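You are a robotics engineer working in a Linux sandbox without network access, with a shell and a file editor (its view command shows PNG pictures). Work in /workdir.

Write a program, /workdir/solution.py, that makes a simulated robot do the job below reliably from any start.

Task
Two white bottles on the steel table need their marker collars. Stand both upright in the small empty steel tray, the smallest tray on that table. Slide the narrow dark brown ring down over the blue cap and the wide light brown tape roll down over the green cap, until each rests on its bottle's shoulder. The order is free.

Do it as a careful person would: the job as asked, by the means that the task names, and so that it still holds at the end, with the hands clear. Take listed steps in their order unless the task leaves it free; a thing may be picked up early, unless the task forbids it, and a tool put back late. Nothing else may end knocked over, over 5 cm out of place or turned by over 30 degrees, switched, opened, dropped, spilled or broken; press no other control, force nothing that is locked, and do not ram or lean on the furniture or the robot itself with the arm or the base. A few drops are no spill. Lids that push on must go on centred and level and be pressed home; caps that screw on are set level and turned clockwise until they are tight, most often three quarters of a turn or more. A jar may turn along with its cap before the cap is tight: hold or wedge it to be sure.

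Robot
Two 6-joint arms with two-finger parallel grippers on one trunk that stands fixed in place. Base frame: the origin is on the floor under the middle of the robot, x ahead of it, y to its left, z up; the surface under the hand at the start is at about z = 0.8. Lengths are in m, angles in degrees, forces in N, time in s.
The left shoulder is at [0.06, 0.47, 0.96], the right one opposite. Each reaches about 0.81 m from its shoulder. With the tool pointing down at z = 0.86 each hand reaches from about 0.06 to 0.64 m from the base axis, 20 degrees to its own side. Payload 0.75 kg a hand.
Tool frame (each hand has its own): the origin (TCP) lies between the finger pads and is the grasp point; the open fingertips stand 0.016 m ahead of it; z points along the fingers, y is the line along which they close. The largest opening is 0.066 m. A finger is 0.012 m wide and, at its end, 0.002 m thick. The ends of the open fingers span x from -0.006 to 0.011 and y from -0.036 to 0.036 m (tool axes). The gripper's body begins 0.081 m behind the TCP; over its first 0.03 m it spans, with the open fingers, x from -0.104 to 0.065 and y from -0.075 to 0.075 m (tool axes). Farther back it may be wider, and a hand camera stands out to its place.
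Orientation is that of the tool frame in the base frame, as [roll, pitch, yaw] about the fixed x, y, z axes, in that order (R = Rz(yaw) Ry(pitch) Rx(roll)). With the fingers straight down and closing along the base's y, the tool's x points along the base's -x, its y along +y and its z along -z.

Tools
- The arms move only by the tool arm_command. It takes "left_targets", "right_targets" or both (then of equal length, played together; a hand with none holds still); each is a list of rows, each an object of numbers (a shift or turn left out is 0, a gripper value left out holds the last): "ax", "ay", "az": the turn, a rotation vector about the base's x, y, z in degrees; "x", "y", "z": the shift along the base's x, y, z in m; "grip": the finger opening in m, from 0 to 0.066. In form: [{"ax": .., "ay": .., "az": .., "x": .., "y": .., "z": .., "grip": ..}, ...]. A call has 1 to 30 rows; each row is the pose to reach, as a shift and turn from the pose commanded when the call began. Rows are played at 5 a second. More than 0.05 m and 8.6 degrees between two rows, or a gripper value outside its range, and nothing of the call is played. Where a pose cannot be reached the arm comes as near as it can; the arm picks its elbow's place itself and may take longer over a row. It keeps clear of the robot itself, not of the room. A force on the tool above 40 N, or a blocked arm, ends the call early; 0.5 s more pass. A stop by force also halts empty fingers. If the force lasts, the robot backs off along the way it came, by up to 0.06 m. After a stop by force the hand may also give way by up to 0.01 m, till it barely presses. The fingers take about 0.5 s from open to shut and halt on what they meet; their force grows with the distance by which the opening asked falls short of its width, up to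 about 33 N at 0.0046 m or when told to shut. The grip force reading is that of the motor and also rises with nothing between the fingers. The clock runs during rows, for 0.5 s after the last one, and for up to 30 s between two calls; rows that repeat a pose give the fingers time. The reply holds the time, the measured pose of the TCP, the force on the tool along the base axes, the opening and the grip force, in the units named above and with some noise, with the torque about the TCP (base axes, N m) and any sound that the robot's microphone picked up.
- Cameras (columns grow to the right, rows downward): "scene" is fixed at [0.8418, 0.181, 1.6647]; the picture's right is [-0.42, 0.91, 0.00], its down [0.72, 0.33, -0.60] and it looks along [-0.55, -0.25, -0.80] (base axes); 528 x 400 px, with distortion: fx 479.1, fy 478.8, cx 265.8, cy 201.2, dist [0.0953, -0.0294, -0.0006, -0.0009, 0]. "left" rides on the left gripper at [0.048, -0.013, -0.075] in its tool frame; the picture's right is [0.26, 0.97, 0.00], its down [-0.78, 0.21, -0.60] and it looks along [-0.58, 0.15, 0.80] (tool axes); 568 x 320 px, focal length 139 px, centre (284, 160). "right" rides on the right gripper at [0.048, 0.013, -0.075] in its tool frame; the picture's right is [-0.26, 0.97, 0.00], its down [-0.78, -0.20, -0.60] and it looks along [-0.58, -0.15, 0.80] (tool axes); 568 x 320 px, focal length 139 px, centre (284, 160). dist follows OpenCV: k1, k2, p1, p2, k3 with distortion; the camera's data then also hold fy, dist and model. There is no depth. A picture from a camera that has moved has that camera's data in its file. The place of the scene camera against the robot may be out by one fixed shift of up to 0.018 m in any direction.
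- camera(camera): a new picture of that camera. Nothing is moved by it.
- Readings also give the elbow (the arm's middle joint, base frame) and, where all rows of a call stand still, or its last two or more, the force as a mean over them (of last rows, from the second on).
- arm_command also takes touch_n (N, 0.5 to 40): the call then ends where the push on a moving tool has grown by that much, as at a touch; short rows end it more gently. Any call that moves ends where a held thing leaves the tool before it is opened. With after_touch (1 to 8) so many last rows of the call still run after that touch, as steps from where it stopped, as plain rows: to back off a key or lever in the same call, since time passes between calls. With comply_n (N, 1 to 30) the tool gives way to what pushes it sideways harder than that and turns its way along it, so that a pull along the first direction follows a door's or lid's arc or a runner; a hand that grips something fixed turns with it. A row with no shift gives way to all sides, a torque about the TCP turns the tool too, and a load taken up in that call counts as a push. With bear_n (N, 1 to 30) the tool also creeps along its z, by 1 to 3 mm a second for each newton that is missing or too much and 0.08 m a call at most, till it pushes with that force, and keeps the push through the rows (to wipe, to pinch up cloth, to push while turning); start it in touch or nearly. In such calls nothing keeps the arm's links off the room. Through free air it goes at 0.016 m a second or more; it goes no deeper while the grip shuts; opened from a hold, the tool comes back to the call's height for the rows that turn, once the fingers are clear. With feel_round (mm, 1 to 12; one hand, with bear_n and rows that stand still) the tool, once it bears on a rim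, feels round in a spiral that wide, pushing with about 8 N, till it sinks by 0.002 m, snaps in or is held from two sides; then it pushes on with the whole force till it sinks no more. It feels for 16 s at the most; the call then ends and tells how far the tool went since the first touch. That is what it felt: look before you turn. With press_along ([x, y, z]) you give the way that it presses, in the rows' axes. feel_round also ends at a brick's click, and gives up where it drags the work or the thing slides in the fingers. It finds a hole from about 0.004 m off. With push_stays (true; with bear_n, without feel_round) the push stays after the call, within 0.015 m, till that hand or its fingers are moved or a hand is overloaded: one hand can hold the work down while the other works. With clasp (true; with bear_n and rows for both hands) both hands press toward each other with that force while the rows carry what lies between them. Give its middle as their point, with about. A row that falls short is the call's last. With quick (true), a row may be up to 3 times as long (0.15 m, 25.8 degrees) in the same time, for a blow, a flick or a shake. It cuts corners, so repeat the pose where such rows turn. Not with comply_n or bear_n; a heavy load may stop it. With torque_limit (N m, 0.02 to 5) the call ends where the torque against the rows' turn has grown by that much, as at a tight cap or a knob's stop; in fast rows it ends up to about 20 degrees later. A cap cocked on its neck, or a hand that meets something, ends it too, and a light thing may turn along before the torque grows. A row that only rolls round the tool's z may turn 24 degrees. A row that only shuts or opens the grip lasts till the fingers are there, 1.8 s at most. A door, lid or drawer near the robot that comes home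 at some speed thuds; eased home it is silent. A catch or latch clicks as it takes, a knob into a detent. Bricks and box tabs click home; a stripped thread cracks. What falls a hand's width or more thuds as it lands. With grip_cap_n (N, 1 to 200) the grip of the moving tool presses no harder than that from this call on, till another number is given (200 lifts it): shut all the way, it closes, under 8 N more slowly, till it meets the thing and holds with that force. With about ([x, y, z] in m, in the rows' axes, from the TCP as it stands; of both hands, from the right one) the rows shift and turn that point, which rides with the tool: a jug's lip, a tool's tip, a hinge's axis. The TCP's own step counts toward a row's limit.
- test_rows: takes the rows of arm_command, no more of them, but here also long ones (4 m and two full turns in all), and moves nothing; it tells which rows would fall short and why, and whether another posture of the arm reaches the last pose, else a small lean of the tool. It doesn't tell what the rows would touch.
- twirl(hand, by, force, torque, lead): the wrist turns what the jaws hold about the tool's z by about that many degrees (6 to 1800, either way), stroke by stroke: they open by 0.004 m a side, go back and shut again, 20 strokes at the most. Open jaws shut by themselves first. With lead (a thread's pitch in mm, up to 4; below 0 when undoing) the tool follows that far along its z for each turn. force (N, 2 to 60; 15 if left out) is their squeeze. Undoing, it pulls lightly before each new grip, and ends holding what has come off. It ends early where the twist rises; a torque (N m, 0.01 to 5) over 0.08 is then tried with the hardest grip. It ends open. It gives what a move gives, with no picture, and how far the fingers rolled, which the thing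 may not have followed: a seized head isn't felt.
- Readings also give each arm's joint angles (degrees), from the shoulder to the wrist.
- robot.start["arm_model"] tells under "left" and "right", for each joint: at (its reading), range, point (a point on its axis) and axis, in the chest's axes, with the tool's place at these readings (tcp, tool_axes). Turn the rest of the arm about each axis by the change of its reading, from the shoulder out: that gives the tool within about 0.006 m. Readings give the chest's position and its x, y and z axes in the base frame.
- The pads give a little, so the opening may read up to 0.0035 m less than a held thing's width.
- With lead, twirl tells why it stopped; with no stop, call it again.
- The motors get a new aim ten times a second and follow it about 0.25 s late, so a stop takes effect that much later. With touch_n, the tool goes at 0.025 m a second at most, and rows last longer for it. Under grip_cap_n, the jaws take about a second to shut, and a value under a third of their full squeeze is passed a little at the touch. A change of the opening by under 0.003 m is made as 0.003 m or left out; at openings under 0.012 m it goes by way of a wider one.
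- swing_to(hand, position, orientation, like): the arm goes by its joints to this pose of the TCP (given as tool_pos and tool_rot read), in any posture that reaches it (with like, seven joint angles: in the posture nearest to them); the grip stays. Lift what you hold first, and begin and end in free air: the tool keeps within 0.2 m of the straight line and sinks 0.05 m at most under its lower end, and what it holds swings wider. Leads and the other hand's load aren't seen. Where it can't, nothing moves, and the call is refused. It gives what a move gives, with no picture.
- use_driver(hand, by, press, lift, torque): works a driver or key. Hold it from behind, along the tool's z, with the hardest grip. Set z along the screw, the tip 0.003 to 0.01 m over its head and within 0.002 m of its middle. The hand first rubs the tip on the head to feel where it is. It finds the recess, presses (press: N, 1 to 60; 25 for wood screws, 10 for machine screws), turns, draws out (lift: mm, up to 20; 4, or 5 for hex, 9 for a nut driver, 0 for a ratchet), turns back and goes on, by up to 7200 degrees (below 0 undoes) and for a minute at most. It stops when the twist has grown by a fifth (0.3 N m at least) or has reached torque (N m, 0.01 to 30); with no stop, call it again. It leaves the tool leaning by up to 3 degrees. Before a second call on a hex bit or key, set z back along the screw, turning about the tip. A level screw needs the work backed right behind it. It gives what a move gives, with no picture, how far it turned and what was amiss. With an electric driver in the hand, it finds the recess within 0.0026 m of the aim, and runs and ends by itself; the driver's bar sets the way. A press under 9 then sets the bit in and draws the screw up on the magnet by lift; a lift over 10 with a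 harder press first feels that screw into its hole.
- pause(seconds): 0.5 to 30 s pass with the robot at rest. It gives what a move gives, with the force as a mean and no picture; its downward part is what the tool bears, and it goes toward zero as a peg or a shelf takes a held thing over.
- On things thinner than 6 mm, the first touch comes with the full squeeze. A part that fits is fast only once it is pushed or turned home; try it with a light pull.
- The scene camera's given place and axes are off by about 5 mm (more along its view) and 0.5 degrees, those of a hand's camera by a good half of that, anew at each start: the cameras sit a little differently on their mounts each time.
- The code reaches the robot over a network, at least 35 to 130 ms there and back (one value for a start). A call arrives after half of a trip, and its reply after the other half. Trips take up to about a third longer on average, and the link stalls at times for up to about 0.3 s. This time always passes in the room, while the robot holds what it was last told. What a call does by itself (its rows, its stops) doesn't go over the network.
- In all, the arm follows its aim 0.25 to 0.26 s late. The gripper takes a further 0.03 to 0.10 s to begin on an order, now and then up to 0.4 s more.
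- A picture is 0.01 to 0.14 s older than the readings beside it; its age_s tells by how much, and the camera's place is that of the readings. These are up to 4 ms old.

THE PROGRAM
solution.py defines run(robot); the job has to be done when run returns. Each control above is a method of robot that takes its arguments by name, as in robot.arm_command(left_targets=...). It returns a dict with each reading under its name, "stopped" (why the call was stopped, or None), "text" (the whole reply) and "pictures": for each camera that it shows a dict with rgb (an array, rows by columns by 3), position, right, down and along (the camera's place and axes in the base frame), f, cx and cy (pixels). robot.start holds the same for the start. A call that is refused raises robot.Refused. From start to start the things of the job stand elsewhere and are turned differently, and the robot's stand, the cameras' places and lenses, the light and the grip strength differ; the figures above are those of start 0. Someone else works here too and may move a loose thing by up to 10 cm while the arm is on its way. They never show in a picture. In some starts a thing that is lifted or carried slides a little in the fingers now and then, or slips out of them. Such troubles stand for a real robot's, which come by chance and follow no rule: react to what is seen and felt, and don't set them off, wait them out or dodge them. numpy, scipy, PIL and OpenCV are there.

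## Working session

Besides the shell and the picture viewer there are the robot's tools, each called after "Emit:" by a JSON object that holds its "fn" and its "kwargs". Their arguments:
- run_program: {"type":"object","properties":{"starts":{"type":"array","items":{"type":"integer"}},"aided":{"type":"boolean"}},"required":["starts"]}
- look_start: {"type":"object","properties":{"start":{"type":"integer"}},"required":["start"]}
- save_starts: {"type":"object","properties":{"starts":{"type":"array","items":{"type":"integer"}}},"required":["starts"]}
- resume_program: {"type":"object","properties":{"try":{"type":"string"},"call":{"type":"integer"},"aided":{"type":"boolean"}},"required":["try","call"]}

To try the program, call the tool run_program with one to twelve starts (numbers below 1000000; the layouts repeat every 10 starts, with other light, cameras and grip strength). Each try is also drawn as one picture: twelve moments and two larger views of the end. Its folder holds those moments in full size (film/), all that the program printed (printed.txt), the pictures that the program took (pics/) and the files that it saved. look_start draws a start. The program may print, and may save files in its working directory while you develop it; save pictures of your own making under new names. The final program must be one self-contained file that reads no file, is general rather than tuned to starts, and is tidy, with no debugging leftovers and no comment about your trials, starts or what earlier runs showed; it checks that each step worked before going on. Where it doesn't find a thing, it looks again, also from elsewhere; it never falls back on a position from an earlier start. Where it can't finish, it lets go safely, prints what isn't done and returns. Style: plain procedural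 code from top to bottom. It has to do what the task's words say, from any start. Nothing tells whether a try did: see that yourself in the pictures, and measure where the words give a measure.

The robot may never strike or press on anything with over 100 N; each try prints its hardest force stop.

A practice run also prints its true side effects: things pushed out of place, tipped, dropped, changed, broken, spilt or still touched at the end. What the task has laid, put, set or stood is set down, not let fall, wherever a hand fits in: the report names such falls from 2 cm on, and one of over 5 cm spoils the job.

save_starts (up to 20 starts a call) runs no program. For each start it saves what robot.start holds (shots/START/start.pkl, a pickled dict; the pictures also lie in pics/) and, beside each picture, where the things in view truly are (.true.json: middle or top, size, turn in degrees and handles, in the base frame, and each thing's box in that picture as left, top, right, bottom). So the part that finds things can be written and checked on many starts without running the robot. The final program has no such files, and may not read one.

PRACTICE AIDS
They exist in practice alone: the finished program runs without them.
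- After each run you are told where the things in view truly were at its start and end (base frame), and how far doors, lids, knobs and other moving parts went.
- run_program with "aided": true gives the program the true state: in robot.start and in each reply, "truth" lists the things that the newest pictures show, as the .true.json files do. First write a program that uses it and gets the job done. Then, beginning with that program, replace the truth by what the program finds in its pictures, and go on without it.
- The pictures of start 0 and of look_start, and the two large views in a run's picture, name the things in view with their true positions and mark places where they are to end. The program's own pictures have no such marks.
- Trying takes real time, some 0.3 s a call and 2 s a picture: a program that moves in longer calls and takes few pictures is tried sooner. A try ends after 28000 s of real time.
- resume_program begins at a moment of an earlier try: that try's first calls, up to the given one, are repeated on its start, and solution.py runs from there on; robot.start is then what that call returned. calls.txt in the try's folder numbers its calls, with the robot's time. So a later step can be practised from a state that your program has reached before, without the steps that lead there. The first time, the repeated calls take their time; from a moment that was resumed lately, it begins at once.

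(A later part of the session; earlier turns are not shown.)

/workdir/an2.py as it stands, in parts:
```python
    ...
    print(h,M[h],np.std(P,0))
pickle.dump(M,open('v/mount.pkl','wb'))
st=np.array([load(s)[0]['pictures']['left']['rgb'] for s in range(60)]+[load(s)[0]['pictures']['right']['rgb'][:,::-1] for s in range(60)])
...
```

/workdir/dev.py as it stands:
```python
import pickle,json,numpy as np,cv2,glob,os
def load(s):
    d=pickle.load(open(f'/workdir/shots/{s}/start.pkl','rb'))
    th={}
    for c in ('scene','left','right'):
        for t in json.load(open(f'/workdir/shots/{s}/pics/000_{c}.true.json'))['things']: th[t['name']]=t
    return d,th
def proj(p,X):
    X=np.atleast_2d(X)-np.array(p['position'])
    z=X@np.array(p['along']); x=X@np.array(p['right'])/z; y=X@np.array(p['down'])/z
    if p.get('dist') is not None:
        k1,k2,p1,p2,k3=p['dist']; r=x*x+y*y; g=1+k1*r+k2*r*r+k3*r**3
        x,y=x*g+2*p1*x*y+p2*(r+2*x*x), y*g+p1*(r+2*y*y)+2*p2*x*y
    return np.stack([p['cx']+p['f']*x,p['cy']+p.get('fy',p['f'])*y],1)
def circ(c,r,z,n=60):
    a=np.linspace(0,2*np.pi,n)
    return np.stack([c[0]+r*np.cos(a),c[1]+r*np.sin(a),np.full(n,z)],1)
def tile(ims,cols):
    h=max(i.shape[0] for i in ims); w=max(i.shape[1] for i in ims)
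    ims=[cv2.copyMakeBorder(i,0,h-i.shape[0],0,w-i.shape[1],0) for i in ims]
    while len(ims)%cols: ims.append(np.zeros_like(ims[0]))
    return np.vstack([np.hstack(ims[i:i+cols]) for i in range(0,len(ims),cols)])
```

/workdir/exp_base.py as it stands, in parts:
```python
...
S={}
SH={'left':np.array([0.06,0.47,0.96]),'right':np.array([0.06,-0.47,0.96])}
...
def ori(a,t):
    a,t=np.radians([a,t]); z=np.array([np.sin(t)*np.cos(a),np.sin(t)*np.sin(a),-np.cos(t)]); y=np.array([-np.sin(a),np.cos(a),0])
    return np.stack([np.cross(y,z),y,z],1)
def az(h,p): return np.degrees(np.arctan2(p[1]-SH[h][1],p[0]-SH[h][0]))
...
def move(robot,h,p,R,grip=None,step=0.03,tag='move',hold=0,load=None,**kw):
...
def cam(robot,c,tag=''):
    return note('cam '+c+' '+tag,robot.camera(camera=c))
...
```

View /workdir/v/z.png

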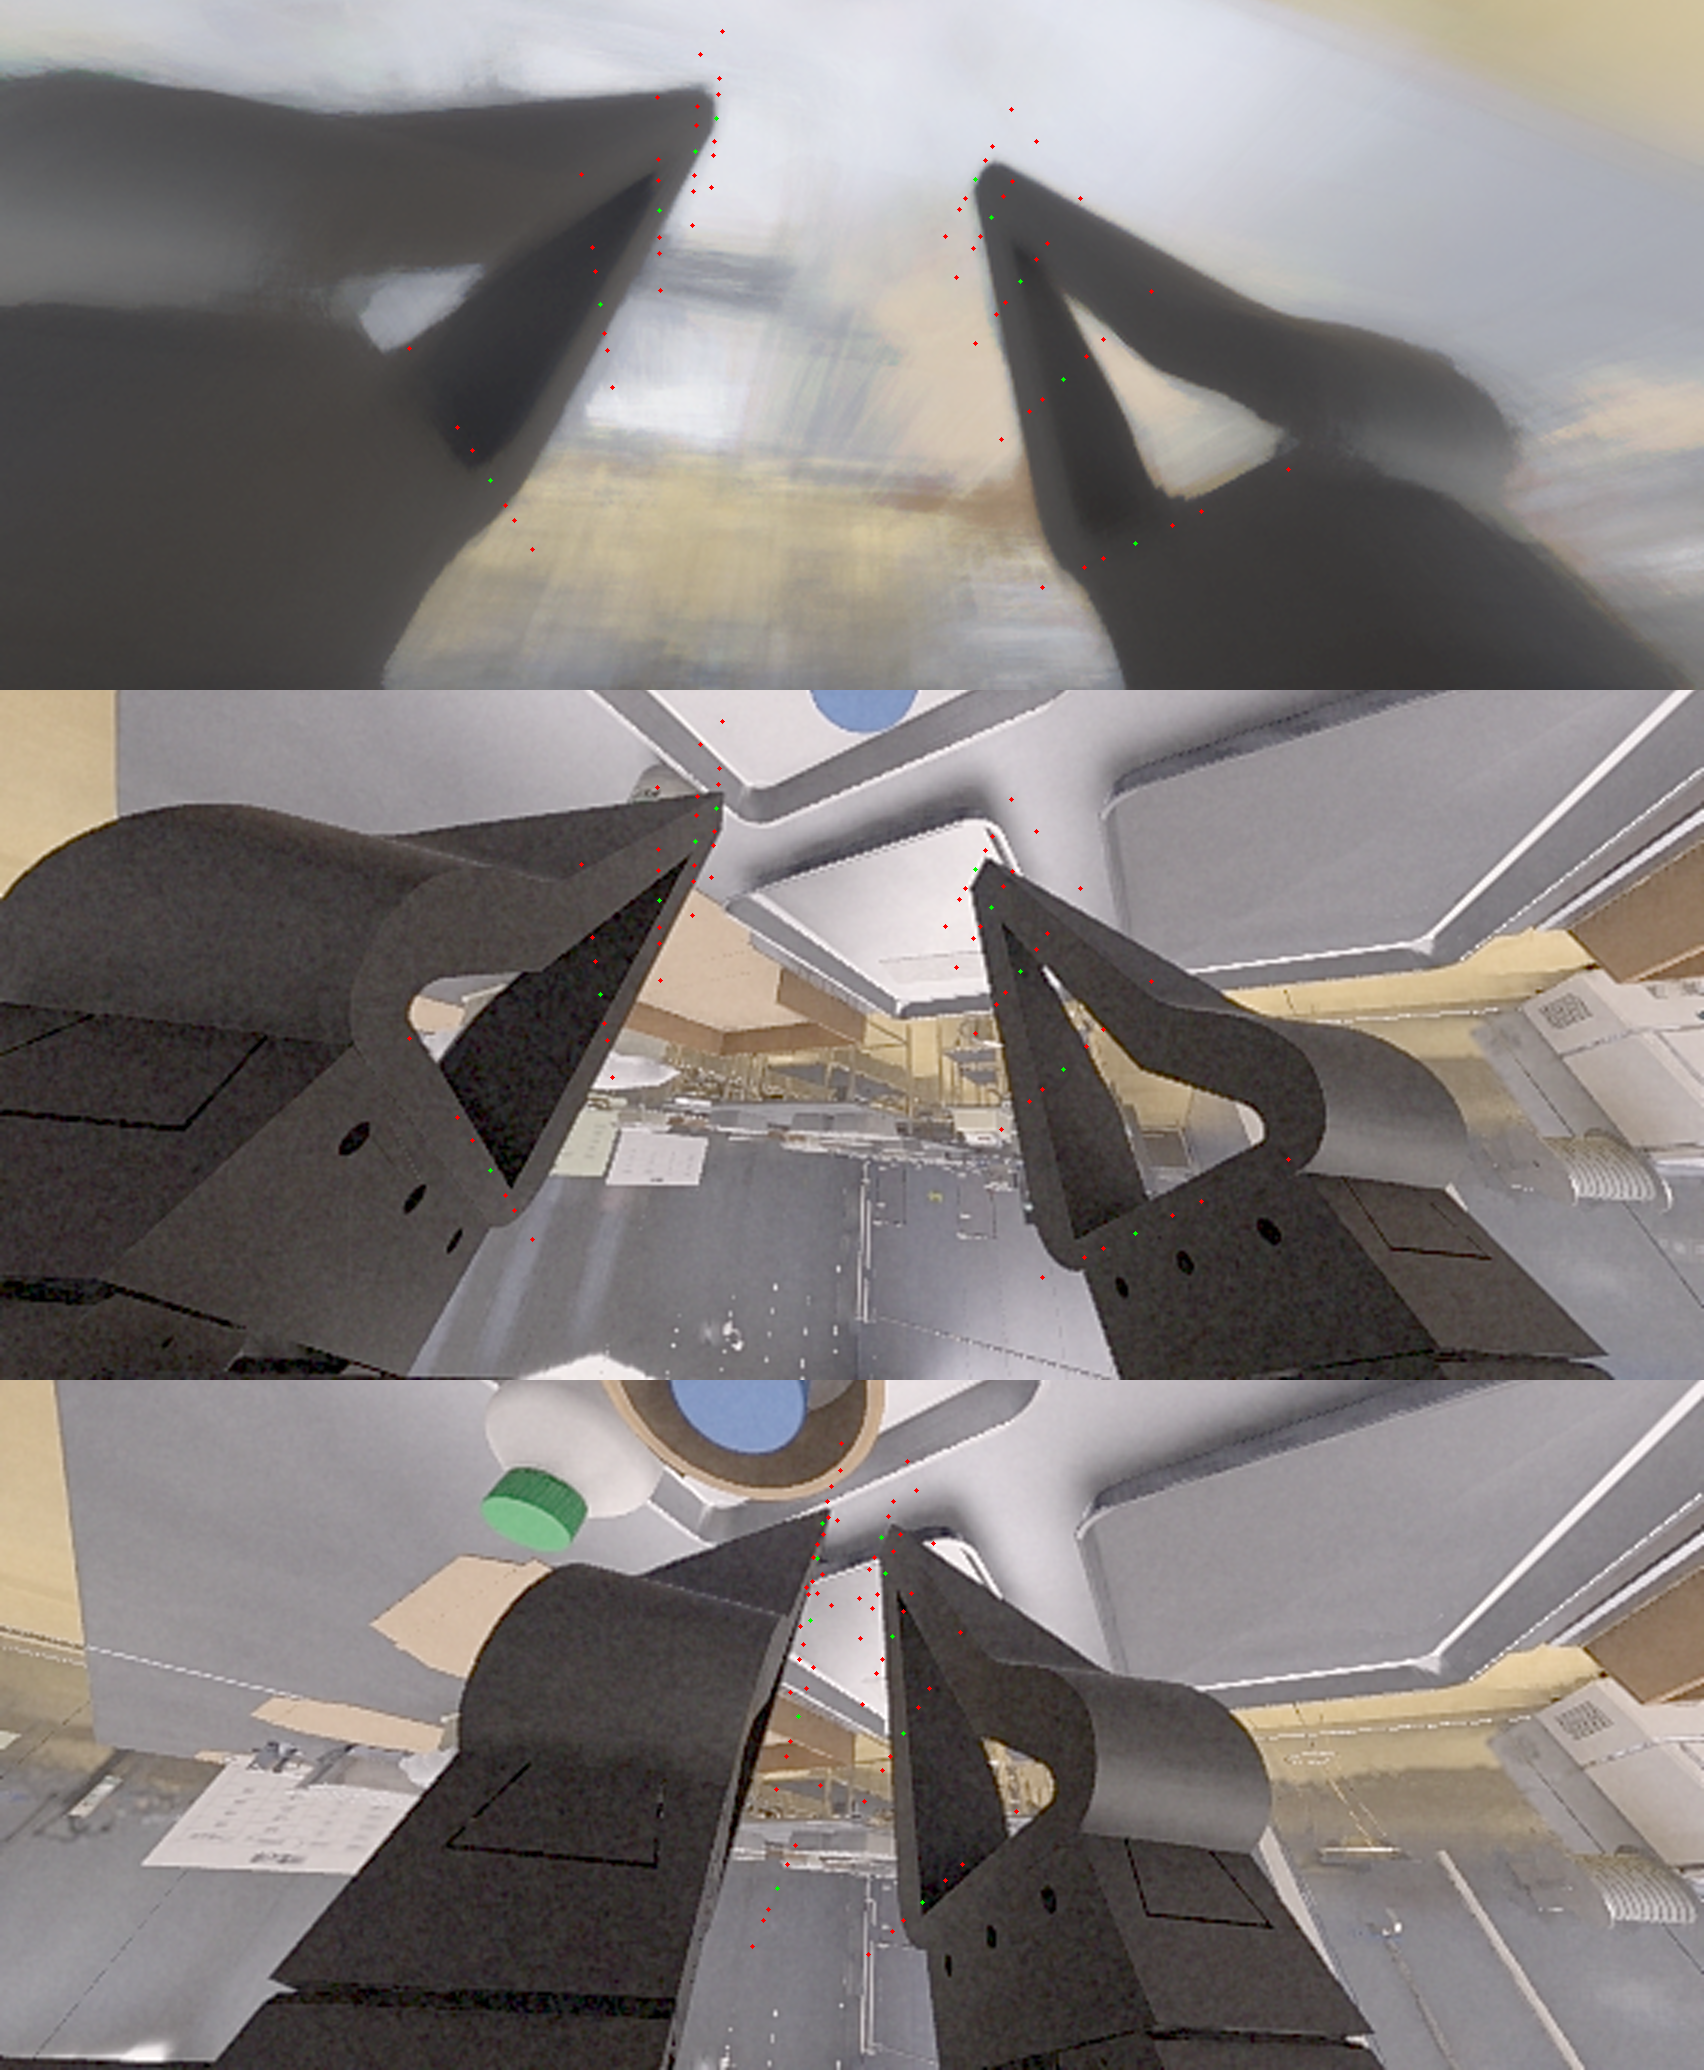

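```bash
cd /workdir; mkdir -p src; cat > src/a_head.py <<'EOF'
"""Stand two bottles in the small steel tray and slide a marker collar over each cap."""
import cv2
import numpy as np
from scipy.spatial.transform import Rotation

UP = np.array([0.0, 0.0, 1.0])
HANDS = ("left", "right")

# Sizes of the things (m) and their weights (N).
TABLE_Z = 0.8
TRAY_HALF = np.array([0.158, 0.118])
TRAY_FLOOR_HALF = np.array([0.143, 0.103])
TRAY_RIM = 0.042
TRAY_FLOOR = 0.004
CAP_RADIUS = 0.019
CAP_HEIGHT = 0.019
RING_HEIGHT = 0.048
# A thing's place is the middle of its top face; "radius" and "depth" describe its coloured part.
THINGS = {
    "blue": dict(colour="blue", radius=CAP_RADIUS, depth=CAP_HEIGHT, bore=0.0, height=0.19, body=0.04, weight=5.0),
    "green": dict(colour="green", radius=CAP_RADIUS, depth=CAP_HEIGHT, bore=0.0, height=0.17, body=0.042, weight=5.0),
    "narrow": dict(colour="brown", radius=0.04, depth=RING_HEIGHT, bore=0.035, height=RING_HEIGHT, body=0.04, weight=0.3),
    "wide": dict(colour="brown", radius=0.0605, depth=RING_HEIGHT, bore=0.034, height=RING_HEIGHT, body=0.061, weight=2.0),
}
EOF
cat > src/b_vision.py <<'EOF'


# ---------------------------------------------------------------- geometry

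def unit(v):
    return v / np.maximum(np.linalg.norm(v, axis=-1, keepdims=True), 1e-9)


def turn(rotvec_degrees):
    return Rotation.from_rotvec(rotvec_degrees, degrees=True).as_matrix()


def ramp(value, low, high):
    return np.clip((value - low) / (high - low), 0.0, 1.0)


def angle_between(a, b):
    return np.degrees(np.arccos(np.clip(unit(a) @ unit(b), -1.0, 1.0)))


# ---------------------------------------------------------------- pictures

def make_view(picture):
    """A picture's camera data with its white-balanced colours and a 0..1 map of each colour."""
    rgb = cv2.GaussianBlur(np.asarray(picture["rgb"], np.float32), (0, 0), 0.7)
    high, low = rgb.max(axis=2), rgb.min(axis=2)
    grey = (low > 60) & (high < 245) & (high - low < 0.3 * high) & (rgb[..., 0] < 1.18 * rgb[..., 2])
    if grey.sum() > 500:
        cast = np.median(rgb[grey] / rgb[grey].mean(axis=1, keepdims=True), axis=0)
        rgb = rgb / cast * np.float32([0.98, 0.99, 1.03])
    r, g, b = rgb[..., 0], rgb[..., 1], rgb[..., 2]
    light = rgb.mean(axis=2)
    tint = (rgb.max(axis=2) - rgb.min(axis=2)) / (light + 15)
    return dict(
        position=np.array(picture["position"], float),
        axes=unit(np.array([picture["right"], picture["down"], picture["along"]], float)),
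        focal=np.array([picture["f"], picture.get("fy", picture["f"])]),
        centre=np.array([picture["cx"], picture["cy"]]) - 0.5,
        dist=picture.get("dist"), rgb=rgb, light=light, clear=np.ones_like(light),
        blue=ramp((b - r) / (b + r + 12), 0.17, 0.3) * ramp((b - g) / (b + g + 12), 0.03, 0.1),
        green=ramp((g - np.maximum(r, b)) / (g + 12), 0.08, 0.2),
        brown=ramp((r - b) / (r + b + 12), 0.1, 0.28) * ramp((r - g) / (r + g + 12), 0.03, 0.08),
        white=ramp(light, 60, 100) * ramp(tint, 0.35, 0.2),
        black=ramp(light, 75, 45) * ramp(tint, 0.45, 0.25))


def project(view, points):
    """Pixels of points; those behind or far beside the camera land outside the picture."""
    local = (points - view["position"]) @ view["axes"].T
    xy = np.clip(local[..., :2] / np.maximum(local[..., 2:], 1e-4), -8, 8)
    if view["dist"] is not None:
        k1, k2, p1, p2, k3 = view["dist"]
        x, y = xy[..., 0], xy[..., 1]
        rr = np.minimum(x * x + y * y, 1.5)
        gain = 1 + rr * (k1 + rr * (k2 + rr * k3))
        xy = np.stack([x * gain + 2 * p1 * x * y + p2 * (rr + 2 * x * x),
                       y * gain + 2 * p2 * x * y + p1 * (rr + 2 * y * y)], axis=-1)
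    return xy * view["focal"] + view["centre"]


def sample(image, pixels):
    """Image values at a table of pixels; zero outside the picture."""
    pixels = np.asarray(pixels, np.float32)
    parts = [cv2.remap(image, pixels[i:i + 30000], None, cv2.INTER_LINEAR) for i in range(0, len(pixels), 30000)]
    return np.concatenate(parts)


def outline(view, name, tops, axis, grow=0.0, count=24):
    """For each of several places of a thing, points round the silhouette of its coloured part."""
    thing = THINGS[name]
    sight = tops - view["position"]
    side = unit(np.cross(sight + 1e-6, axis))[:, None]
    away = np.cross(axis, side)
    angles = (np.arange(count) + 0.5)[:, None] * 2 * np.pi / count
    radial = np.cos(angles) * away + np.sin(angles) * side
    behind = np.sum(radial * sight[:, None], axis=-1, keepdims=True) + thing["radius"] > 0
    rise = np.where(behind, grow / 2, -thing["depth"] - grow / 2)
    return tops[:, None] + (thing["radius"] + grow) * radial + rise * axis, radial, behind


def match(view, name, tops, axis=UP):
    """How well (up to 1) the colours fit a thing at each of these places."""
    thing = THINGS[name]
    colour = view[thing["colour"]]
    pixel = np.median(np.linalg.norm(tops - view["position"], axis=1)) / view["focal"][0]
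    margin = 0.002 + 1.3 * pixel
    inner, radial, _ = outline(view, name, tops, axis, -min(margin, 0.004))
    outer = outline(view, name, tops, axis, margin + 0.002)[0]
    face = tops[:, None] + (thing["radius"] + thing["bore"]) / 2 * radial
    inner, outer = project(view, np.hstack([inner, face])), project(view, outer)
    seen_in = sample(view["clear"], inner)
    seen_out = sample(view["clear"], outer)
    filled = (sample(colour, inner) * seen_in).sum(axis=1) / (seen_in.sum(axis=1) + 1)
    spilt = (sample(colour, outer) * seen_out).sum(axis=1) / (seen_out.sum(axis=1) + 0.1)
    return (filled - spilt) * ramp(seen_in.mean(axis=1), 0.15, 0.7)


def search(view, name, top_z, near=None, within=0.0):
    """The best place of an upright thing with its top at this height, and its match."""
    xs, ys = np.meshgrid(np.arange(0.16, 0.85, 0.005), np.arange(-0.8, 0.8, 0.005))
    tops = np.stack([xs.ravel(), ys.ravel(), np.full(xs.size, top_z)], axis=1)
    if near is not None:
        tops = tops[np.linalg.norm(tops[:, :2] - near[:2], axis=1) < within]
    thing = THINGS[name]
    probes = (thing["radius"] + thing["bore"]) / 2 * np.array([[1, 0, 0], [0, 1, 0], [-1, 0, 0], [0, -1, 0]])
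    if len(tops):
        tops = tops[sample(view[thing["colour"]], project(view, tops[:, None] + probes)).sum(axis=1) > 1.2]
    if not len(tops):
        return None, 0.0
    scores = match(view, name, tops)
    return tops[scores.argmax()], scores.max()


def thing_edges(view, name, top, axis):
    """Points on a thing's visible edges, with the edges' directions and their outward sides."""
    thing = THINGS[name]
    points, radial, behind = (part[0] for part in outline(view, name, top[None], axis, count=64))
    edges = [(points, np.cross(axis, radial), radial + np.where(behind, 1.0, -1.0) * axis)]
    for i in np.flatnonzero(behind[:, 0] != np.roll(behind[:, 0], 1)):
        flank = unit(radial[i] + radial[i - 1])
        line = top + thing["radius"] * flank - np.linspace(0.15, 0.85, 5)[:, None] * thing["depth"] * axis
        edges.append((line, np.tile(axis, (5, 1)), np.tile(flank, (5, 1))))
    if thing["bore"]:
        edges.append((top + thing["bore"] * radial, np.cross(axis, radial), -radial))
    return [np.vstack(part) for part in zip(*edges)]


def find_edges(view, colour, edges, reach):
    """Pixel normals of model edges, the distances to the real edges along them, and the trust in each."""
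    points, along, outward = edges
    pixels = project(view, points)
    normals = unit((project(view, points + 1e-4 * along) - pixels)[:, ::-1] * [1, -1])
    normals *= np.sign(np.sum(normals * (project(view, points + 1e-4 * outward) - pixels), axis=1))[:, None]
    steps = np.arange(-reach - 3, reach + 3.1, 0.5)
    lines = pixels[:, None] + steps[:, None] * normals[:, None]
    rgb, inside, clear = (sample(view[key], lines) for key in ("rgb", colour, "clear"))
    level = rgb @ np.float32(CONTRAST[colour])
    before, after = slice(0, -8), slice(8, None)
    slope = np.linalg.norm(rgb[:, 5:-3] - rgb[:, 3:-5], axis=2)
    drop = (level[:, before] - level[:, after]) / (np.abs(level[:, before]) + 10)
    gate = ramp(inside[:, before], 0.15, 0.6) * ramp(drop, 0.1, 0.4) * (clear[:, before] * clear[:, after] > 0.99)
    steps = steps[4:-4]
    peak = (slope >= np.roll(slope, 1, axis=1)) & (slope > np.roll(slope, -1, axis=1)) & (np.abs(steps) <= reach)
    merit = peak * gate * slope / (slope + 10)
    best = np.clip((merit * (1 - 0.4 * (steps / reach) ** 2)).argmax(axis=1), 1, len(steps) - 2)
    rows = np.arange(len(points))
    left, mid, right = (slope[rows, best + k] for k in (-1, 0, 1))
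    offsets = steps[best] + np.clip(0.25 * (right - left) / np.maximum(2 * mid - left - right, 1e-3), -0.5, 0.5)
    return normals, offsets, ramp(merit[rows, best], 0.12, 0.45), clear[:, clear.shape[1] // 2] > 0.99


def fit_edges(view, colour, edges_at, place, axis, play, tilt_play, reaches):
    """Shift and tilt a model onto the picture's edges: its place, axis and share of edges found."""
    start, tilted = place, np.zeros(3)
    prior = np.diag(1 / np.r_[np.broadcast_to(play, 3), np.full(3, np.radians(tilt_play))] ** 2)
    for reach in reaches:
        edges = edges_at(place, axis)
        normals, offsets, trust, visible = find_edges(view, colour, edges, reach)
        points = edges[0]
        motions = [np.tile(e, (len(points), 1)) for e in np.eye(3)] + [np.cross(e, points - place) for e in np.eye(3)]
        pixels = project(view, points)
        slopes = np.stack([np.sum(normals * (project(view, points + 1e-5 * m) - pixels), axis=1) / 1e-5
                           for m in motions], axis=1)
        step = np.zeros(6)
        for spread in np.linspace(reach, max(0.5, reach / 5), 5):
            weights = trust / (1 + ((offsets - slopes @ step) / spread) ** 2) ** 2 / max(1.0, reach / 3) ** 2
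            step = np.linalg.solve((slopes.T * weights) @ slopes + prior,
                                   (slopes.T * weights) @ offsets - prior @ np.r_[place - start, tilted])
        place, tilted, axis = place + step[:3], tilted + step[3:], turn(np.degrees(step[3:])) @ axis
    agreeing = (trust > 0.3) & (np.abs(offsets - slopes @ step) < 1.2)
    return place, axis, agreeing.sum() / max(visible.sum(), 0.5 * len(points))


def fit_thing(view, name, top, axis=UP, play=0.02, tilt_play=0.5, reaches=(8, 6, 4, 3, 2)):
    return fit_edges(view, THINGS[name]["colour"], lambda p, a: thing_edges(view, name, p, a),
                     top, axis, play, tilt_play, reaches)
EOF
cat >> src/a_head.py <<'EOF'
# Mix of red, green and blue that falls when going outward over an edge of each colour.
CONTRAST = dict(blue=(-1, 0, 1), green=(-0.6, 1, -0.4), brown=(1, 0, -1), black=(-0.3, -0.4, -0.3))
EOF
cat >> dev.py <<'EOF'
NAMES={'blue':'saline bottle','green':'peptone bottle','narrow':'nearly spent tape roll','wide':'spare tape roll'}
def ttop(th,n):
    t=th[NAMES[n]]; H={'blue':.19,'green':.17}.get(n,.048); return np.array(t['centre'])+[0,0,H/2]
def src():
    return ''.join(open(f).read() for f in sorted(glob.glob('/workdir/src/[a-y]_*.py')))
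np.set_printoptions(precision=1,suppress=True,linewidth=200)
EOF
cat > t_scene.py <<'EOF'
from dev import *
exec(src())
import time
E={n:[] for n in NAMES}
for s in range(60):
    d,th=load(s); v=make_view(d['pictures']['scene']); line=''; bad=False
    for n in NAMES:
        t=ttop(th,n); p,sc=search(v,n,t[2])
        if p is None: line+=' %s none'%n; bad=True; continue
        q,a,sh=fit_thing(v,n,p,play=[.02,.02,1e-4],reaches=(3,2,2))
        e=(q-t)*1000; line+=' | %s %.2f %.2f %s'%(n,sc,sh,e[:2]); E[n].append(np.r_[e[:2],sc,sh])
        bad|=np.linalg.norm(e)>30 or sc<0.6 or sh<0.5
    if bad: print(s,line)
for n in E:
    e=np.array(E[n]); e=e[np.hypot(e[:,0],e[:,1])<50]; print(n,len(e),e.mean(0)[:2],e.std(0)[:2],np.percentile(e[:,2:],[5,50],axis=0).T*100)
EOF
time python3 t_scene.py
```

```text
0  | blue 0.97 1.00 [ -0.2 -15.5] | green 0.98 1.00 [  0.8 -17.8] | narrow 0.60 0.52 [ -3.4 -16.7] | wide 0.88 0.86 [ -1.7 -20.6]
5  | blue 0.98 0.97 [-5.1  0.1] | green 0.98 1.00 [-1.5  3.3] | narrow 0.73 0.44 [-4.3  0.9] | wide 0.88 0.93 [-2.3  0.4]
8  | blue 0.96 0.96 [ 3.1 -0.3] | green 0.98 1.00 [2.1 2.1] | narrow 0.44 0.29 [  53.1 -209.5] | wide 0.87 0.87 [2.2 0.6]
13  | blue 0.98 0.99 [  1.5 -16.7] | green 0.98 1.00 [ -0.2 -35.3] | narrow 0.84 0.81 [  1.4 -21.8] | wide 0.89 0.80 [ -1.6 -27.2]
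18  | blue 0.98 0.99 [-20.3 -10.4] | green 0.98 1.00 [-25.1 -17.9] | narrow 0.50 0.47 [-23.  -12.5] | wide 0.83 0.91 [-22.9 -15.1]
22  | blue 0.89 1.00 [-2.   2.5] | green 0.97 1.00 [-5.7 -2.6] | narrow 0.51 0.63 [-4.2 -1.8] | wide 0.92 0.87 [-5.1 -2.2]
30  | blue 0.98 1.00 [10.6  5.7] | green 0.98 1.00 [12.9  2.8] | narrow 0.56 0.45 [8.2 5.8] | wide 0.92 0.76 [11.8  2.9]
32  | blue 0.98 1.00 [5.1 6. ] | green 0.98 1.00 [5.  2.4] | narrow 0.58 0.72 [5.2 4.8] | wide 0.71 0.83 [5.9 2.7]
33  | blue 0.88 1.00 [ 15.8 -29.4] | green 0.98 1.00 [ 11.1 -19. ] | narrow 0.73 0.72 [ 14.9 -21.9] | wide 0.93 0.97 [ 13.7 -21.2]
40  | blue 0.98 1.00 [-1.   3.5] | green 0.98 1.00 [ 2.8 -1. ] | narrow 0.54 0.47 [-5.7  2.7] | wide 0.94 0.81 [-3.6 -3.9]
49  | blue 0.85 1.00 [-9.   2.5] | green 0.98 1.00 [-6.1  4.1] | narrow 0.55 0.52 [-8.   2.5] | wide 0.86 0.87 [-6.3  3. ]
52  | blue 0.94 1.00 [-3.  22.3] | green 0.98 1.00 [-7.7 20. ] | narrow 0.47 0.69 [-6.6 24.1] | wide 0.68 0.83 [-7.1 22.5]
blue 60 [-1.2  0.8] [10.1 11.2] [[ 92.6  97.7]
 [ 97.3 100. ]]
green 60 [-0.5 -1.1] [ 9.4 11.5] [[ 97.5  98. ]
 [ 98.6 100. ]]
narrow 59 [-2.3  0.6] [10.5 11. ] [[53.6 72.7]
 [47.1 69.6]]
wide 60 [-1.6 -1. ] [10.2 11.1] [[72.  91.2]
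 [75.1 91.3]]
real	0m16.750s
user	0m15.920s
sys	0m1.518s
```

```bash
cd /workdir; cat > an3.py <<'EOF'
from dev import *
exec(src())
np.set_printoptions(precision=4)
M=pickle.load(open('v/mount.pkl','rb')); m=M['left']
def ray(u): 
    u=np.array(u)/3+[0,90]; return (u[0]-284)/138.6*m['right']+(u[1]-160)/138.6*m['down']+m['along']
def line(l,r,zs):
    n1=np.cross(ray(l[0]),ray(l[1])); n2=np.cross(ray(r[0]),ray(r[1])); d1=n1@m['position']; d2=n2@m['position']
    n1=n1*[1,-1,1]
    return np.array([np.linalg.solve([n1,n2,[0,0,1]],[d1,d2,z])-[0,0.033,0] for z in zs])
O=line([(715,88),(400,113)],[(992,160),(1250,298)],[0.014,-0.022]); I=line([(715,122),(530,470)],[(976,190),(1043,530)],[0.014,-0.05])
print(O,I)
def edges_at(place,axis,lines):
    out=[]
    for sg in (-1,1):
        for (a,b),o in zip(lines,([1,1,0],[-1,-1,0])):
            f=np.array([1,sg,1]); P=(np.linspace(a,b,16)+[0,0.033,0])*f+place
            out.append((P,np.tile(unit(b-a)*f,(16,1)),np.tile(np.array(o)*f,(16,1))))
    return [np.vstack(p) for p in zip(*out)]
V=[]
for s in range(60):
    d,_=load(s)
    for h in HANDS:
        p=dict(M[h]); p['rgb']=d['pictures'][h]['rgb']; V.append(make_view(p))
lines=np.array([O,I])
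for it in range(4):
    T=[];res=[];JJ=[];rr=[]
    for v in V:
        p,a,sh=fit_edges(v,'black',lambda p,a:edges_at(p,a,lines),np.zeros(3),UP,0.005,0.001,(14,10,7,5,3,2))
        T.append(np.r_[p*1000,sh])
        e=edges_at(p,a,lines); n,o,t,_=find_edges(v,'black',e,3); res.append(np.where(t>.5,o,np.nan))
    T=np.array(T); print('mean',T.mean(0),'L',T[::2].mean(0),'R',T[1::2].mean(0),'std',T.std(0),'min',T.min(0),'max',T.max(0))
    r=np.nanmedian(res,0); print(np.round(r[::3],1))
    # update the lines
    v=V[0]; e=edges_at(np.zeros(3),UP,lines); n=find_edges(v,'black',e,3)[0]; J=[]
    idx=[(i,j,k) for i in (0,1) for j in (0,1) for k in (0,1)]
    for ix in idx:
        l=lines.copy(); l[ix]+=1e-5; J.append(np.sum(n*(project(v,edges_at(np.zeros(3),UP,l)[0])-project(v,e[0])),1)/1e-5)
    mm=np.r_[T[:,0].mean(),(T[::2,1].mean()-T[1::2,1].mean())/2,T[:,2].mean()]/1000
    r=np.nanmedian(res[::2],0)+np.sum(n*(project(v,e[0]+mm)-project(v,e[0])),1)
    for ix,x in zip(idx,np.linalg.lstsq(np.array(J).T,r,rcond=None)[0]): lines[ix]+=x
print(lines.tolist()); print(lines); print(np.sort(T[:,3])[:10])
EOF
python3 an3.py | cut -c1-250
```

```text
[[ 0.0054  0.0087  0.014 ]
 [ 0.0144  0.0202 -0.022 ]] [[-0.0015  0.0004  0.014 ]
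 [-0.0252  0.0068 -0.05  ]]
mean [-0.012   0.3098  2.5996  0.9878] L [-0.8588  0.3435  2.8321  0.9867] R [0.8349 0.276  2.3671 0.9888] std [2.9862 1.8282 2.8818 0.0309] min [-7.1108 -4.4831 -3.6748  0.6875] max [8.2594 5.3491 9.2935 1.    ]
[ 0.3  0.2  0.1 -0.  -0.1 -0.1  0.1  0.1  0.1 -0.  -0.1  0.3  0.3  0.1 -0.  -0.1 -0.3  0.1  0.1  0.1 -0.  -0.2]
mean [-0.008   0.3086  0.0448  0.9895] L [-0.8541  0.3022  0.317   0.9867] R [ 0.8381  0.3149 -0.2275  0.9922] std [2.953  1.8311 2.9576 0.0315] min [-7.0139 -4.485  -6.4215  0.6719] max [8.1064 5.3883 7.0545 1.    ]
[-0.   0.  -0.  -0.  -0.1 -0.   0.   0.  -0.  -0.  -0.   0.1  0.1  0.  -0.   0.   0.1  0.   0.1  0.  -0.1 -0.1]
mean [ 0.0079  0.3094 -0.0203  0.9891] L [-0.8382  0.3061  0.2539  0.9865] R [ 0.854   0.3127 -0.2945  0.9917] std [2.9531 1.8301 2.9561 0.0328] min [-7.0056 -4.4711 -6.5155  0.6562] max [8.1257 5.3652 6.9322 1.    ]
[ 0.   0.  -0.  -0.  -0.1 -0.  -0.  -0.  -0.  -0.   0.   0.1  0.   0.  -0.  -0.  -0.  -0.   0.   0.  -0.  -0. ]
mean [ 0.0058  0.3092 -0.0217  0.9888] L [-0.8407  0.302   0.2527  0.9859] R [ 0.8524  0.3164 -0.2961  0.9917] std [2.9524 1.8303 2.9627 0.0305] min [-7.0056 -4.4567 -6.5195  0.6875] max [8.1197 5.382  6.9493 1.    ]
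[ 0.   0.  -0.  -0.  -0.1 -0.  -0.  -0.   0.  -0.   0.1  0.1  0.   0.  -0.  -0.  -0.  -0.   0.   0.  -0.  -0. ]
[[[0.007609465121147926, 0.0049126299385260416, 0.014], [0.015296298895055429, 0.019745466229376497, -0.022]], [[-0.0030175466746550235, 0.00076088098762792, 0.014], [-0.025729201502478424, 0.006903486180898254, -0.05]]]
[[[ 0.0076  0.0049  0.014 ]
  [ 0.0153  0.0197 -0.022 ]]

 [[-0.003   0.0008  0.014 ]
  [-0.0257  0.0069 -0.05  ]]]
[0.6875 0.9219 0.9531 0.9531 0.9688 0.9688 0.9688 0.9688 0.9688 0.9688]
```

```bash
cd /workdir; cat >> src/a_head.py <<'EOF'

# A finger in tool axes, with y counted outward from its pad: its two straight edges with their
# outward sides, and the corners of its wedge and of its knuckle.
FINGER_EDGES = [((0.0076, 0.0049, 0.014), (0.0153, 0.0197, -0.022), (1, 1, 0)),
                ((-0.003, 0.0008, 0.014), (-0.0257, 0.0069, -0.05), (-1, -1, 0))]
FINGER_PARTS = [
    [(0.007, 0.0, 0.021), (0.007, 0.003, 0.021), (-0.002, 0.0, 0.021), (0.016, 0.003, -0.022),
     (0.016, 0.021, -0.022), (-0.028, 0.006, -0.055), (0.02, 0.006, -0.055)],
    [(0.016, 0.02, -0.022), (0.019, 0.036, -0.029), (0.021, 0.05, -0.04), (0.021, 0.052, -0.055),
     (0.021, 0.006, -0.055), (-0.028, 0.006, -0.055), (-0.02, 0.008, -0.09), (-0.01, 0.07, -0.08)]]
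EOF
cat >> src/b_vision.py <<'EOF'


def finger_edges(tcp, frame, opening):
    edges = []
    for mirror in np.array([[1, -1, 1], [1, 1, 1]]):
        for tip, root, outward in FINGER_EDGES:
            line = tcp + ((np.linspace(tip, root, 16) + [0, opening / 2, 0]) * mirror) @ frame.T
            edges.append((line, np.tile(unit(line[1] - line[0]), (16, 1)), np.tile(frame @ (mirror * outward), (16, 1))))
    return [np.vstack(part) for part in zip(*edges)]


def hide(view, points, margin=2):
    """Mark what lies behind the hull of these points as not seen."""
    hull = cv2.convexHull(np.round(project(view, points)).astype(np.int32))
    cv2.fillConvexPoly(view["clear"], hull, 0.0)
    cv2.polylines(view["clear"], [hull], True, 0.0, 2 * margin)


def hide_fingers(view, tcp, frame, opening):
    for mirror in np.array([[1, -1, 1], [1, 1, 1]]):
        for part in FINGER_PARTS:
            hide(view, tcp + ((np.array(part) + [0, opening / 2, 0]) * mirror) @ frame.T)
EOF
cat > t_hand.py <<'EOF'
from dev import *
exec(src())
def pose(r,h): return np.array(r[h+'_tool_pos']),Rotation.from_euler('xyz',r[h+'_tool_rot'],degrees=True).as_matrix()
def calib(r,pic,h):
    v=make_view(pic); p,R=pose(r,h)
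    q,_,sh=fit_edges(v,'black',lambda t,a:finger_edges(t,R,r[h+'_grip_width']),p,UP,0.005,0.001,(14,10,7,5,3,2))
    return R.T@(p-q)
def hview(r,pic,h,c):
    v=make_view(pic); p,R=pose(r,h); v['position']=v['position']+R@c; hide_fingers(v,p,R,r[h+'_grip_width']); return v
def draw(v,fits,k=1):
    im=np.clip(v['rgb'][:,:,::-1],0,255).astype(np.uint8).copy(); im[v['clear']==0,2]+=40
    im=cv2.resize(im,None,fx=k,fy=k)
    for n,q,a in fits:
        for u in project(v,thing_edges(v,n,q,a)[0]): cv2.circle(im,tuple(np.round((u+.5)*k-.5).astype(int)),1 if k>1 else 0,(0,255,255),-1)
    return im
if __name__=='__main__':
    ims=[]; E=[]
    for s in range(60):
        d,th=load(s)
        for h in HANDS:
            c=calib(d,d['pictures'][h],h); v=hview(d,d['pictures'][h],h,c); p,R=pose(d,h); fits=[]; A=[];B=[]; line=''
            for n in NAMES:
                t=ttop(th,n); q,sc=search(v,n,t[2],t,0.08)
                if sc<0.55: continue
                q,a,sh=fit_thing(v,n,q,play=0.05,tilt_play=3); fits.append((n,q,a))
                if sh>0.6:
                    A.append(unit(t-v['position'])); B.append(unit(q-v['position'])); ra=np.linalg.norm(q-v['position'])/np.linalg.norm(t-v['position']); line+=' %s %.3f'%(n,ra); E.append((n,ra))
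            if len(A)>2:
                Q,res=Rotation.align_vectors(A,B); print(s,h,Q.as_rotvec(degrees=True),'%.2f'%np.degrees(res),line)
            if s in (3,5,9): ims.append(draw(v,fits))
    for n in NAMES: x=[r for m,r in E if m==n]; print(n,len(x),np.median(x),np.std(x))
    cv2.imwrite('v/z.png',tile(ims,3))
EOF
python3 t_hand.py
```

```text
0 right [-0.7 -0.2  3.2] 0.16  green 0.998 narrow 0.984 wide 0.970
3 right [-0.9 -1.1 -1.9] 0.28  green 0.997 narrow 0.978 wide 0.967
4 right [-0.5  2.  -0.6] 0.25  green 1.021 narrow 1.002 wide 0.977
6 right [-0.3 -0.7 -1.4] 0.06  green 1.018 narrow 0.979 wide 0.975
8 right [-2.  -1.6 -0.1] 0.44  blue 0.978 green 1.009 wide 0.963
10 right [-0.7 -0.4  3. ] 0.22  green 1.014 narrow 0.983 wide 0.967
13 right [-0.5 -1.1 -2.2] 0.20  green 1.021 narrow 0.978 wide 0.969
16 right [-0.2 -0.8 -1.5] 0.06  green 1.022 narrow 0.980 wide 0.983
18 right [-2.4 -1.7 -0.1] 0.32  blue 0.990 green 1.049 wide 0.965
20 left [ 2.  -0.1 -1.9] 0.17  blue 0.984 narrow 0.993 wide 0.979
20 right [-0.7 -0.4  3.2] 0.16  green 1.000 narrow 0.984 wide 0.971
24 right [-0.3  1.8 -0.4] 0.25  green 1.008 narrow 1.006 wide 0.979
25 left [ 2.8 -2.2  1.1] 0.74  blue 1.001 green 0.981 wide 0.972
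26 right [-0.  -0.4 -1.6] 0.14  green 1.041 narrow 0.986 wide 0.978
30 right [-0.5 -0.2  2.8] 0.03  green 1.025 narrow 0.998 wide 0.974
38 right [-2.4 -1.7  0.1] 0.36  blue 0.995 green 1.037 wide 0.972
45 right [-0.5 -3.6  1.6] 0.30  green 1.038 narrow 0.975 wide 0.973
46 right [-0.2 -0.6 -2. ] 0.06  green 1.041 narrow 0.982 wide 0.976
53 right [-0.7 -1.2 -1.9] 0.16  green 1.024 narrow 0.986 wide 0.972
54 right [-1.2  2.3  0.1] 0.19  green 0.967 narrow 0.991 wide 0.975
56 right [-0.2 -0.7 -1.7] 0.12  green 1.009 narrow 0.976 wide 0.974
blue 45 1.0026824323637817 0.017273293488083118
green 39 1.0149982409230836 0.018148116272515193
narrow 36 0.9812784490903015 0.009690372956107564
wide 91 0.9720753149861349 0.006980402311599718
```

View /workdir/v/z.png

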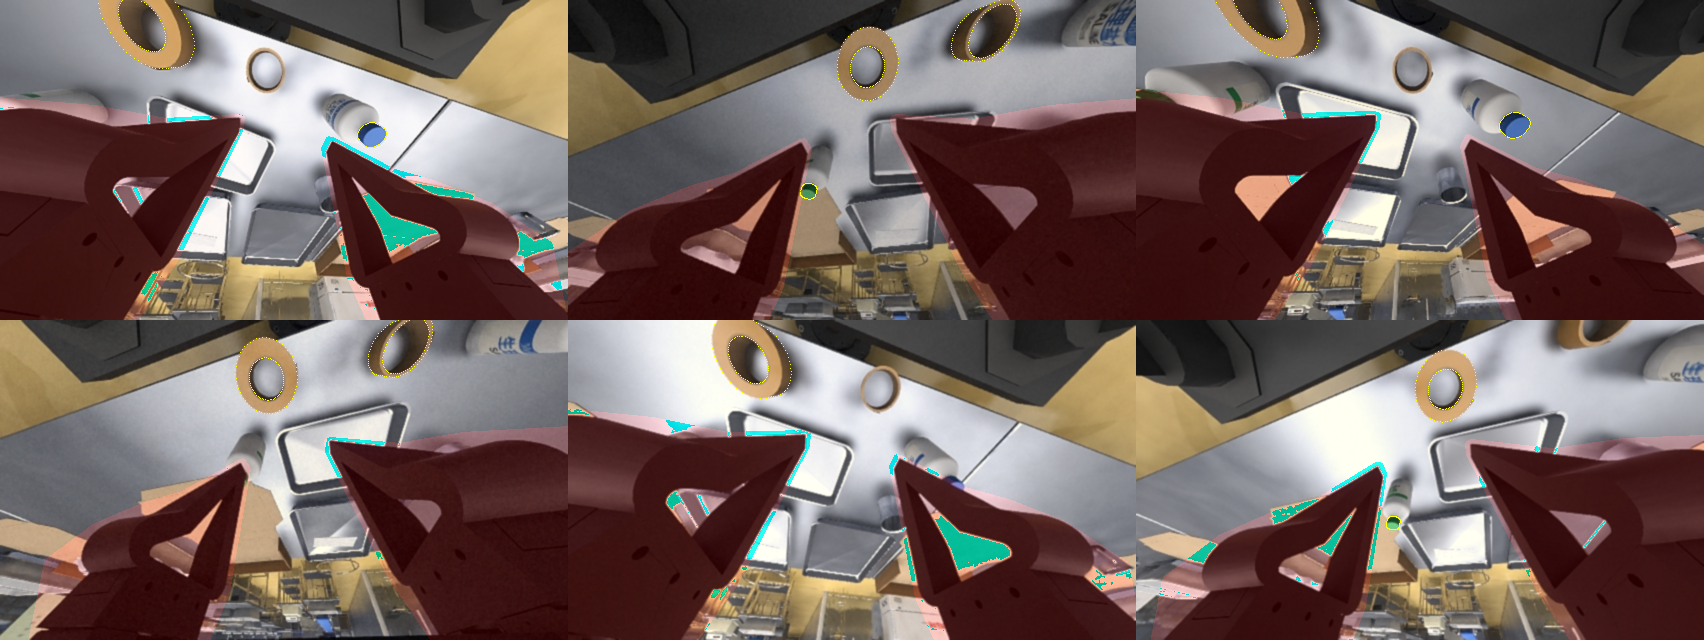

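```bash
cd /workdir; python3 - <<'EOF'
s=open('src/a_head.py').read()
s=s.replace('radius=0.04, depth=RING_HEIGHT, bore=0.035, height=RING_HEIGHT, body=0.04,','radius=0.041, depth=RING_HEIGHT, bore=0.036, height=RING_HEIGHT, body=0.041,').replace('radius=0.0605','radius=0.062').replace('body=0.061','body=0.062')
s=s.replace('colour="green", radius=CAP_RADIUS, depth=CAP_HEIGHT','colour="green", radius=CAP_RADIUS, depth=0.017').replace('depth=CAP_HEIGHT','depth=0.019').replace('CAP_HEIGHT = 0.019\n','')
open('src/a_head.py','w').write(s)
s=open('src/b_vision.py').read()
s=s.replace("""    filled = (sample(colour, inner) * seen_in)""","""    size = 2 * min(int(0.003 / pixel + 0.4), 4) + 1
    filled = (sample(cv2.dilate(colour, np.ones((size, size), np.uint8)), inner) * seen_in)""")
s=s.replace("margin + 0.002)[0]","margin + 0.003)[0]").replace(".sum(axis=1) > 1.2]",".sum(axis=1) > 0.8]")
open('src/b_vision.py','w').write(s)
EOF
sed -i "s/im\[v\['clear'\]==0,2\]+=40/im[v['clear']==0,2]|=64/" t_hand.py
python3 t_scene.py | tail -14| cut -c1-170; python3 t_hand.py | tail -4
cat exp_base.py > solution.py; cat >> solution.py <<'EOF'
def main(robot):
    rng=np.random.default_rng(2)
    for h,sg in (('left',1),('right',-1)):
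        move(robot,h,[0.25,sg*0.47,1.13],ori(0,0))
    cam(robot,'scene')
    t=np.array(S['th']['steel tray']['top'])
    for h,sg in (('left',1),('right',-1)):
        for x,dy,z,da,ln in ((0.3,0.1,1.15,50,0),(0.4,0.05,1.12,40,0),(0.4,0.05,1.1,0,10),(0.4,0.1,1.1,-40,10),(0.42,0.2,1.1,-45,25),(0.45,0.05,1.1,0,30),(0.3,0.25,1.1,0,35),(0.3,0.0,1.1,60,20),(0.33,0.05,1.1,100,0),(0.3,0.2,1.1,0,0)):
            p=np.array([x,t[1]+sg*dy,z]); R=ori(az(h,p)+sg*da,ln)
            while np.linalg.norm(p-0.2*R[:,2]-SH[h])>0.59: p[1]+=sg*0.01
            move(robot,h,p,R); cam(robot,h)
        move(robot,h,[0.25,sg*0.47,1.13],ori(0,0))
EOF
```

```text
13  | blue 0.98 0.99 [  1.5 -16.7] | green 0.98 0.84 [  1.1 -32.8] | narrow 0.95 0.84 [  0.2 -22.2] | wide 0.96 0.98 [ -0.6 -27.7]
18  | blue 0.98 0.99 [-20.3 -10.4] | green 0.98 1.00 [-24.6 -16.1] | narrow 0.62 0.46 [-22.4 -13.3] | wide 0.84 0.96 [-23.2 -14.8]
30  | blue 0.98 1.00 [10.6  5.6] | green 0.98 1.00 [13.5  3.4] | narrow 0.61 0.46 [8.6 6.9] | wide 0.95 0.98 [10.8  4.2]
33  | blue 0.98 1.00 [ 15.8 -29.4] | green 0.98 1.00 [ 11.6 -19.4] | narrow 0.86 0.75 [ 14.2 -21.4] | wide 0.95 0.99 [ 13.9 -21.3]
40  | blue 0.98 1.00 [-1.   3.5] | green 0.98 0.92 [ 3.1 -1.1] | narrow 0.63 0.46 [-5.8  3.8] | wide 0.98 0.94 [-3.8 -2.9]
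49  | blue 0.98 1.00 [-9.   2.5] | green 0.98 0.99 [-6.2  2.7] | narrow 0.69 0.49 [-8.3  4.1] | wide 0.88 0.90 [-7.4  2.8]
blue 60 [-1.2  0.8] [10.1 11.2] [[ 98.   98. ]
 [ 97.3 100. ]]
green 60 [ 0.  -0.7] [ 9.4 11.4] [[ 98.   98. ]
 [ 91.9 100. ]]
narrow 60 [-2.7  0.8] [10.4 11.1] [[62.6 88.2]
 [45.7 70.3]]
wide 60 [-1.9 -0.7] [10.1 11.1] [[78.5 94.4]
 [84.7 96.4]]
blue 45 1.0026824323637817 0.01738578203089368
green 42 0.9921627652308089 0.022039806136313143
narrow 46 1.0035023006087807 0.01004493706173271
wide 91 0.9952931483629446 0.0073088036822512165
```

Emit:
{"fn": "run_program", "kwargs": {"starts": [0,4,5,8,3], "aided": true}}

```text
start 0: the program ran to its end; ended at 60 s after 45 calls; force stops 0; side effects: none; picture: runs/007_start0/film.png
truly, at the start (base frame, m): saline bottle middle [0.438, 0.214, 0.895], turned -86.0 degrees; steel tray top [0.5, -0.003, 0.804], turned -90.0 degrees; nearly spent tape roll middle [0.312, 0.203, 0.824], turned -70.0 degrees; peptone bottle middle [0.565, -0.229, 0.885], turned -85.0 degrees; spare tape roll middle [0.281, -0.219, 0.824], turned 37.0 degrees; steel freezing tray middle [0.5, -0.003, 0.821], turned -90.0 degrees
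truly, at the end (base frame, m): saline bottle middle [0.438, 0.214, 0.895], turned -86.0 degrees; steel tray top [0.5, -0.003, 0.804], turned -90.0 degrees; nearly spent tape roll middle [0.312, 0.203, 0.824], turned -70.0 degrees; peptone bottle middle [0.565, -0.229, 0.885], turned -85.0 degrees; spare tape roll middle [0.281, -0.219, 0.824], turned 37.0 degrees

start 4: the program ran to its end; ended at 57 s after 45 calls; force stops 0; side effects: none; picture: runs/007_start4/film.png
truly, at the start (base frame, m): saline bottle middle [0.371, 0.382, 0.895], turned -111.0 degrees; steel tray top [0.527, 0.072, 0.804], turned 97.0 degrees; nearly spent tape roll middle [0.255, 0.164, 0.824], turned -10.0 degrees; peptone bottle middle [0.476, -0.256, 0.885], turned -148.0 degrees; spare tape roll middle [0.271, -0.064, 0.824], turned -80.0 degrees; steel freezing tray middle [0.527, 0.072, 0.821], turned 97.0 degrees
truly, at the end (base frame, m): saline bottle middle [0.371, 0.382, 0.895], turned -111.0 degrees; steel tray top [0.527, 0.072, 0.804], turned 97.0 degrees; nearly spent tape roll middle [0.255, 0.164, 0.824], turned -10.0 degrees; peptone bottle middle [0.476, -0.256, 0.885], turned -148.0 degrees; spare tape roll middle [0.271, -0.064, 0.824], turned -80.0 degrees

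start 5: the program ran to its end; ended at 57 s after 45 calls; force stops 0; side effects: none; picture: runs/007_start5/film.png
truly, at the start (base frame, m): saline bottle middle [0.294, 0.22, 0.895], turned 80.0 degrees; steel tray top [0.5, -0.071, 0.804], turned -90.0 degrees; nearly spent tape roll middle [0.284, 0.043, 0.824], turned 105.0 degrees; peptone bottle middle [0.416, -0.315, 0.885], turned 111.0 degrees; spare tape roll middle [0.269, -0.213, 0.824], turned 102.0 degrees; steel freezing tray middle [0.5, -0.071, 0.821], turned -90.0 degrees
truly, at the end (base frame, m): saline bottle middle [0.294, 0.22, 0.895], turned 80.0 degrees; steel tray top [0.5, -0.071, 0.804], turned -90.0 degrees; nearly spent tape roll middle [0.284, 0.043, 0.824], turned 105.0 degrees; peptone bottle middle [0.416, -0.315, 0.885], turned 111.0 degrees; spare tape roll middle [0.269, -0.213, 0.824], turned 102.0 degrees
truly, parts that move: third carton left flap turns from 90 (shut) to 0 (open) degrees: -0 at the start, -0 to -0 on the way, -0 at the end

start 8: the program ran to its end; ended at 55 s after 45 calls; force stops 0; side effects: none; picture: runs/007_start8/film.png
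truly, at the start (base frame, m): saline bottle middle [0.381, 0.052, 0.895], turned 102.0 degrees; steel tray top [0.506, -0.175, 0.804], turned -93.0 degrees; nearly spent tape roll middle [0.263, -0.079, 0.824], turned 102.0 degrees; peptone bottle middle [0.373, -0.474, 0.885], turned 147.0 degrees; spare tape roll middle [0.3, -0.27, 0.824], turned -90.0 degrees
truly, at the end (base frame, m): saline bottle middle [0.381, 0.052, 0.895], turned 102.0 degrees; steel tray top [0.506, -0.175, 0.804], turned -93.0 degrees; nearly spent tape roll middle [0.263, -0.079, 0.824], turned 102.0 degrees; peptone bottle middle [0.373, -0.474, 0.885], turned 147.0 degrees; spare tape roll middle [0.3, -0.27, 0.824], turned -90.0 degrees
truly, parts that move: third carton left flap turns from 90 (shut) to 0 (open) degrees: -0 at the start, -0 to -0 on the way, -0 at the end

start 3: the program ran to its end; ended at 56 s after 45 calls; force stops 0; side effects: none; picture: runs/007_start3/film.png
truly, at the start (base frame, m): saline bottle middle [0.314, 0.367, 0.895], turned 6.0 degrees; steel tray top [0.528, 0.05, 0.804], turned 79.0 degrees; nearly spent tape roll middle [0.275, 0.165, 0.824], turned -49.0 degrees; peptone bottle middle [0.465, -0.266, 0.885], turned -12.0 degrees; spare tape roll middle [0.262, -0.059, 0.824], turned 9.0 degrees; steel freezing tray middle [0.528, 0.05, 0.821], turned 79.0 degrees
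truly, at the end (base frame, m): saline bottle middle [0.314, 0.367, 0.895], turned 6.0 degrees; steel tray top [0.528, 0.05, 0.804], turned 79.0 degrees; nearly spent tape roll middle [0.275, 0.165, 0.824], turned -49.0 degrees; peptone bottle middle [0.465, -0.266, 0.885], turned -12.0 degrees; spare tape roll middle [0.262, -0.059, 0.824], turned 9.0 degrees
```

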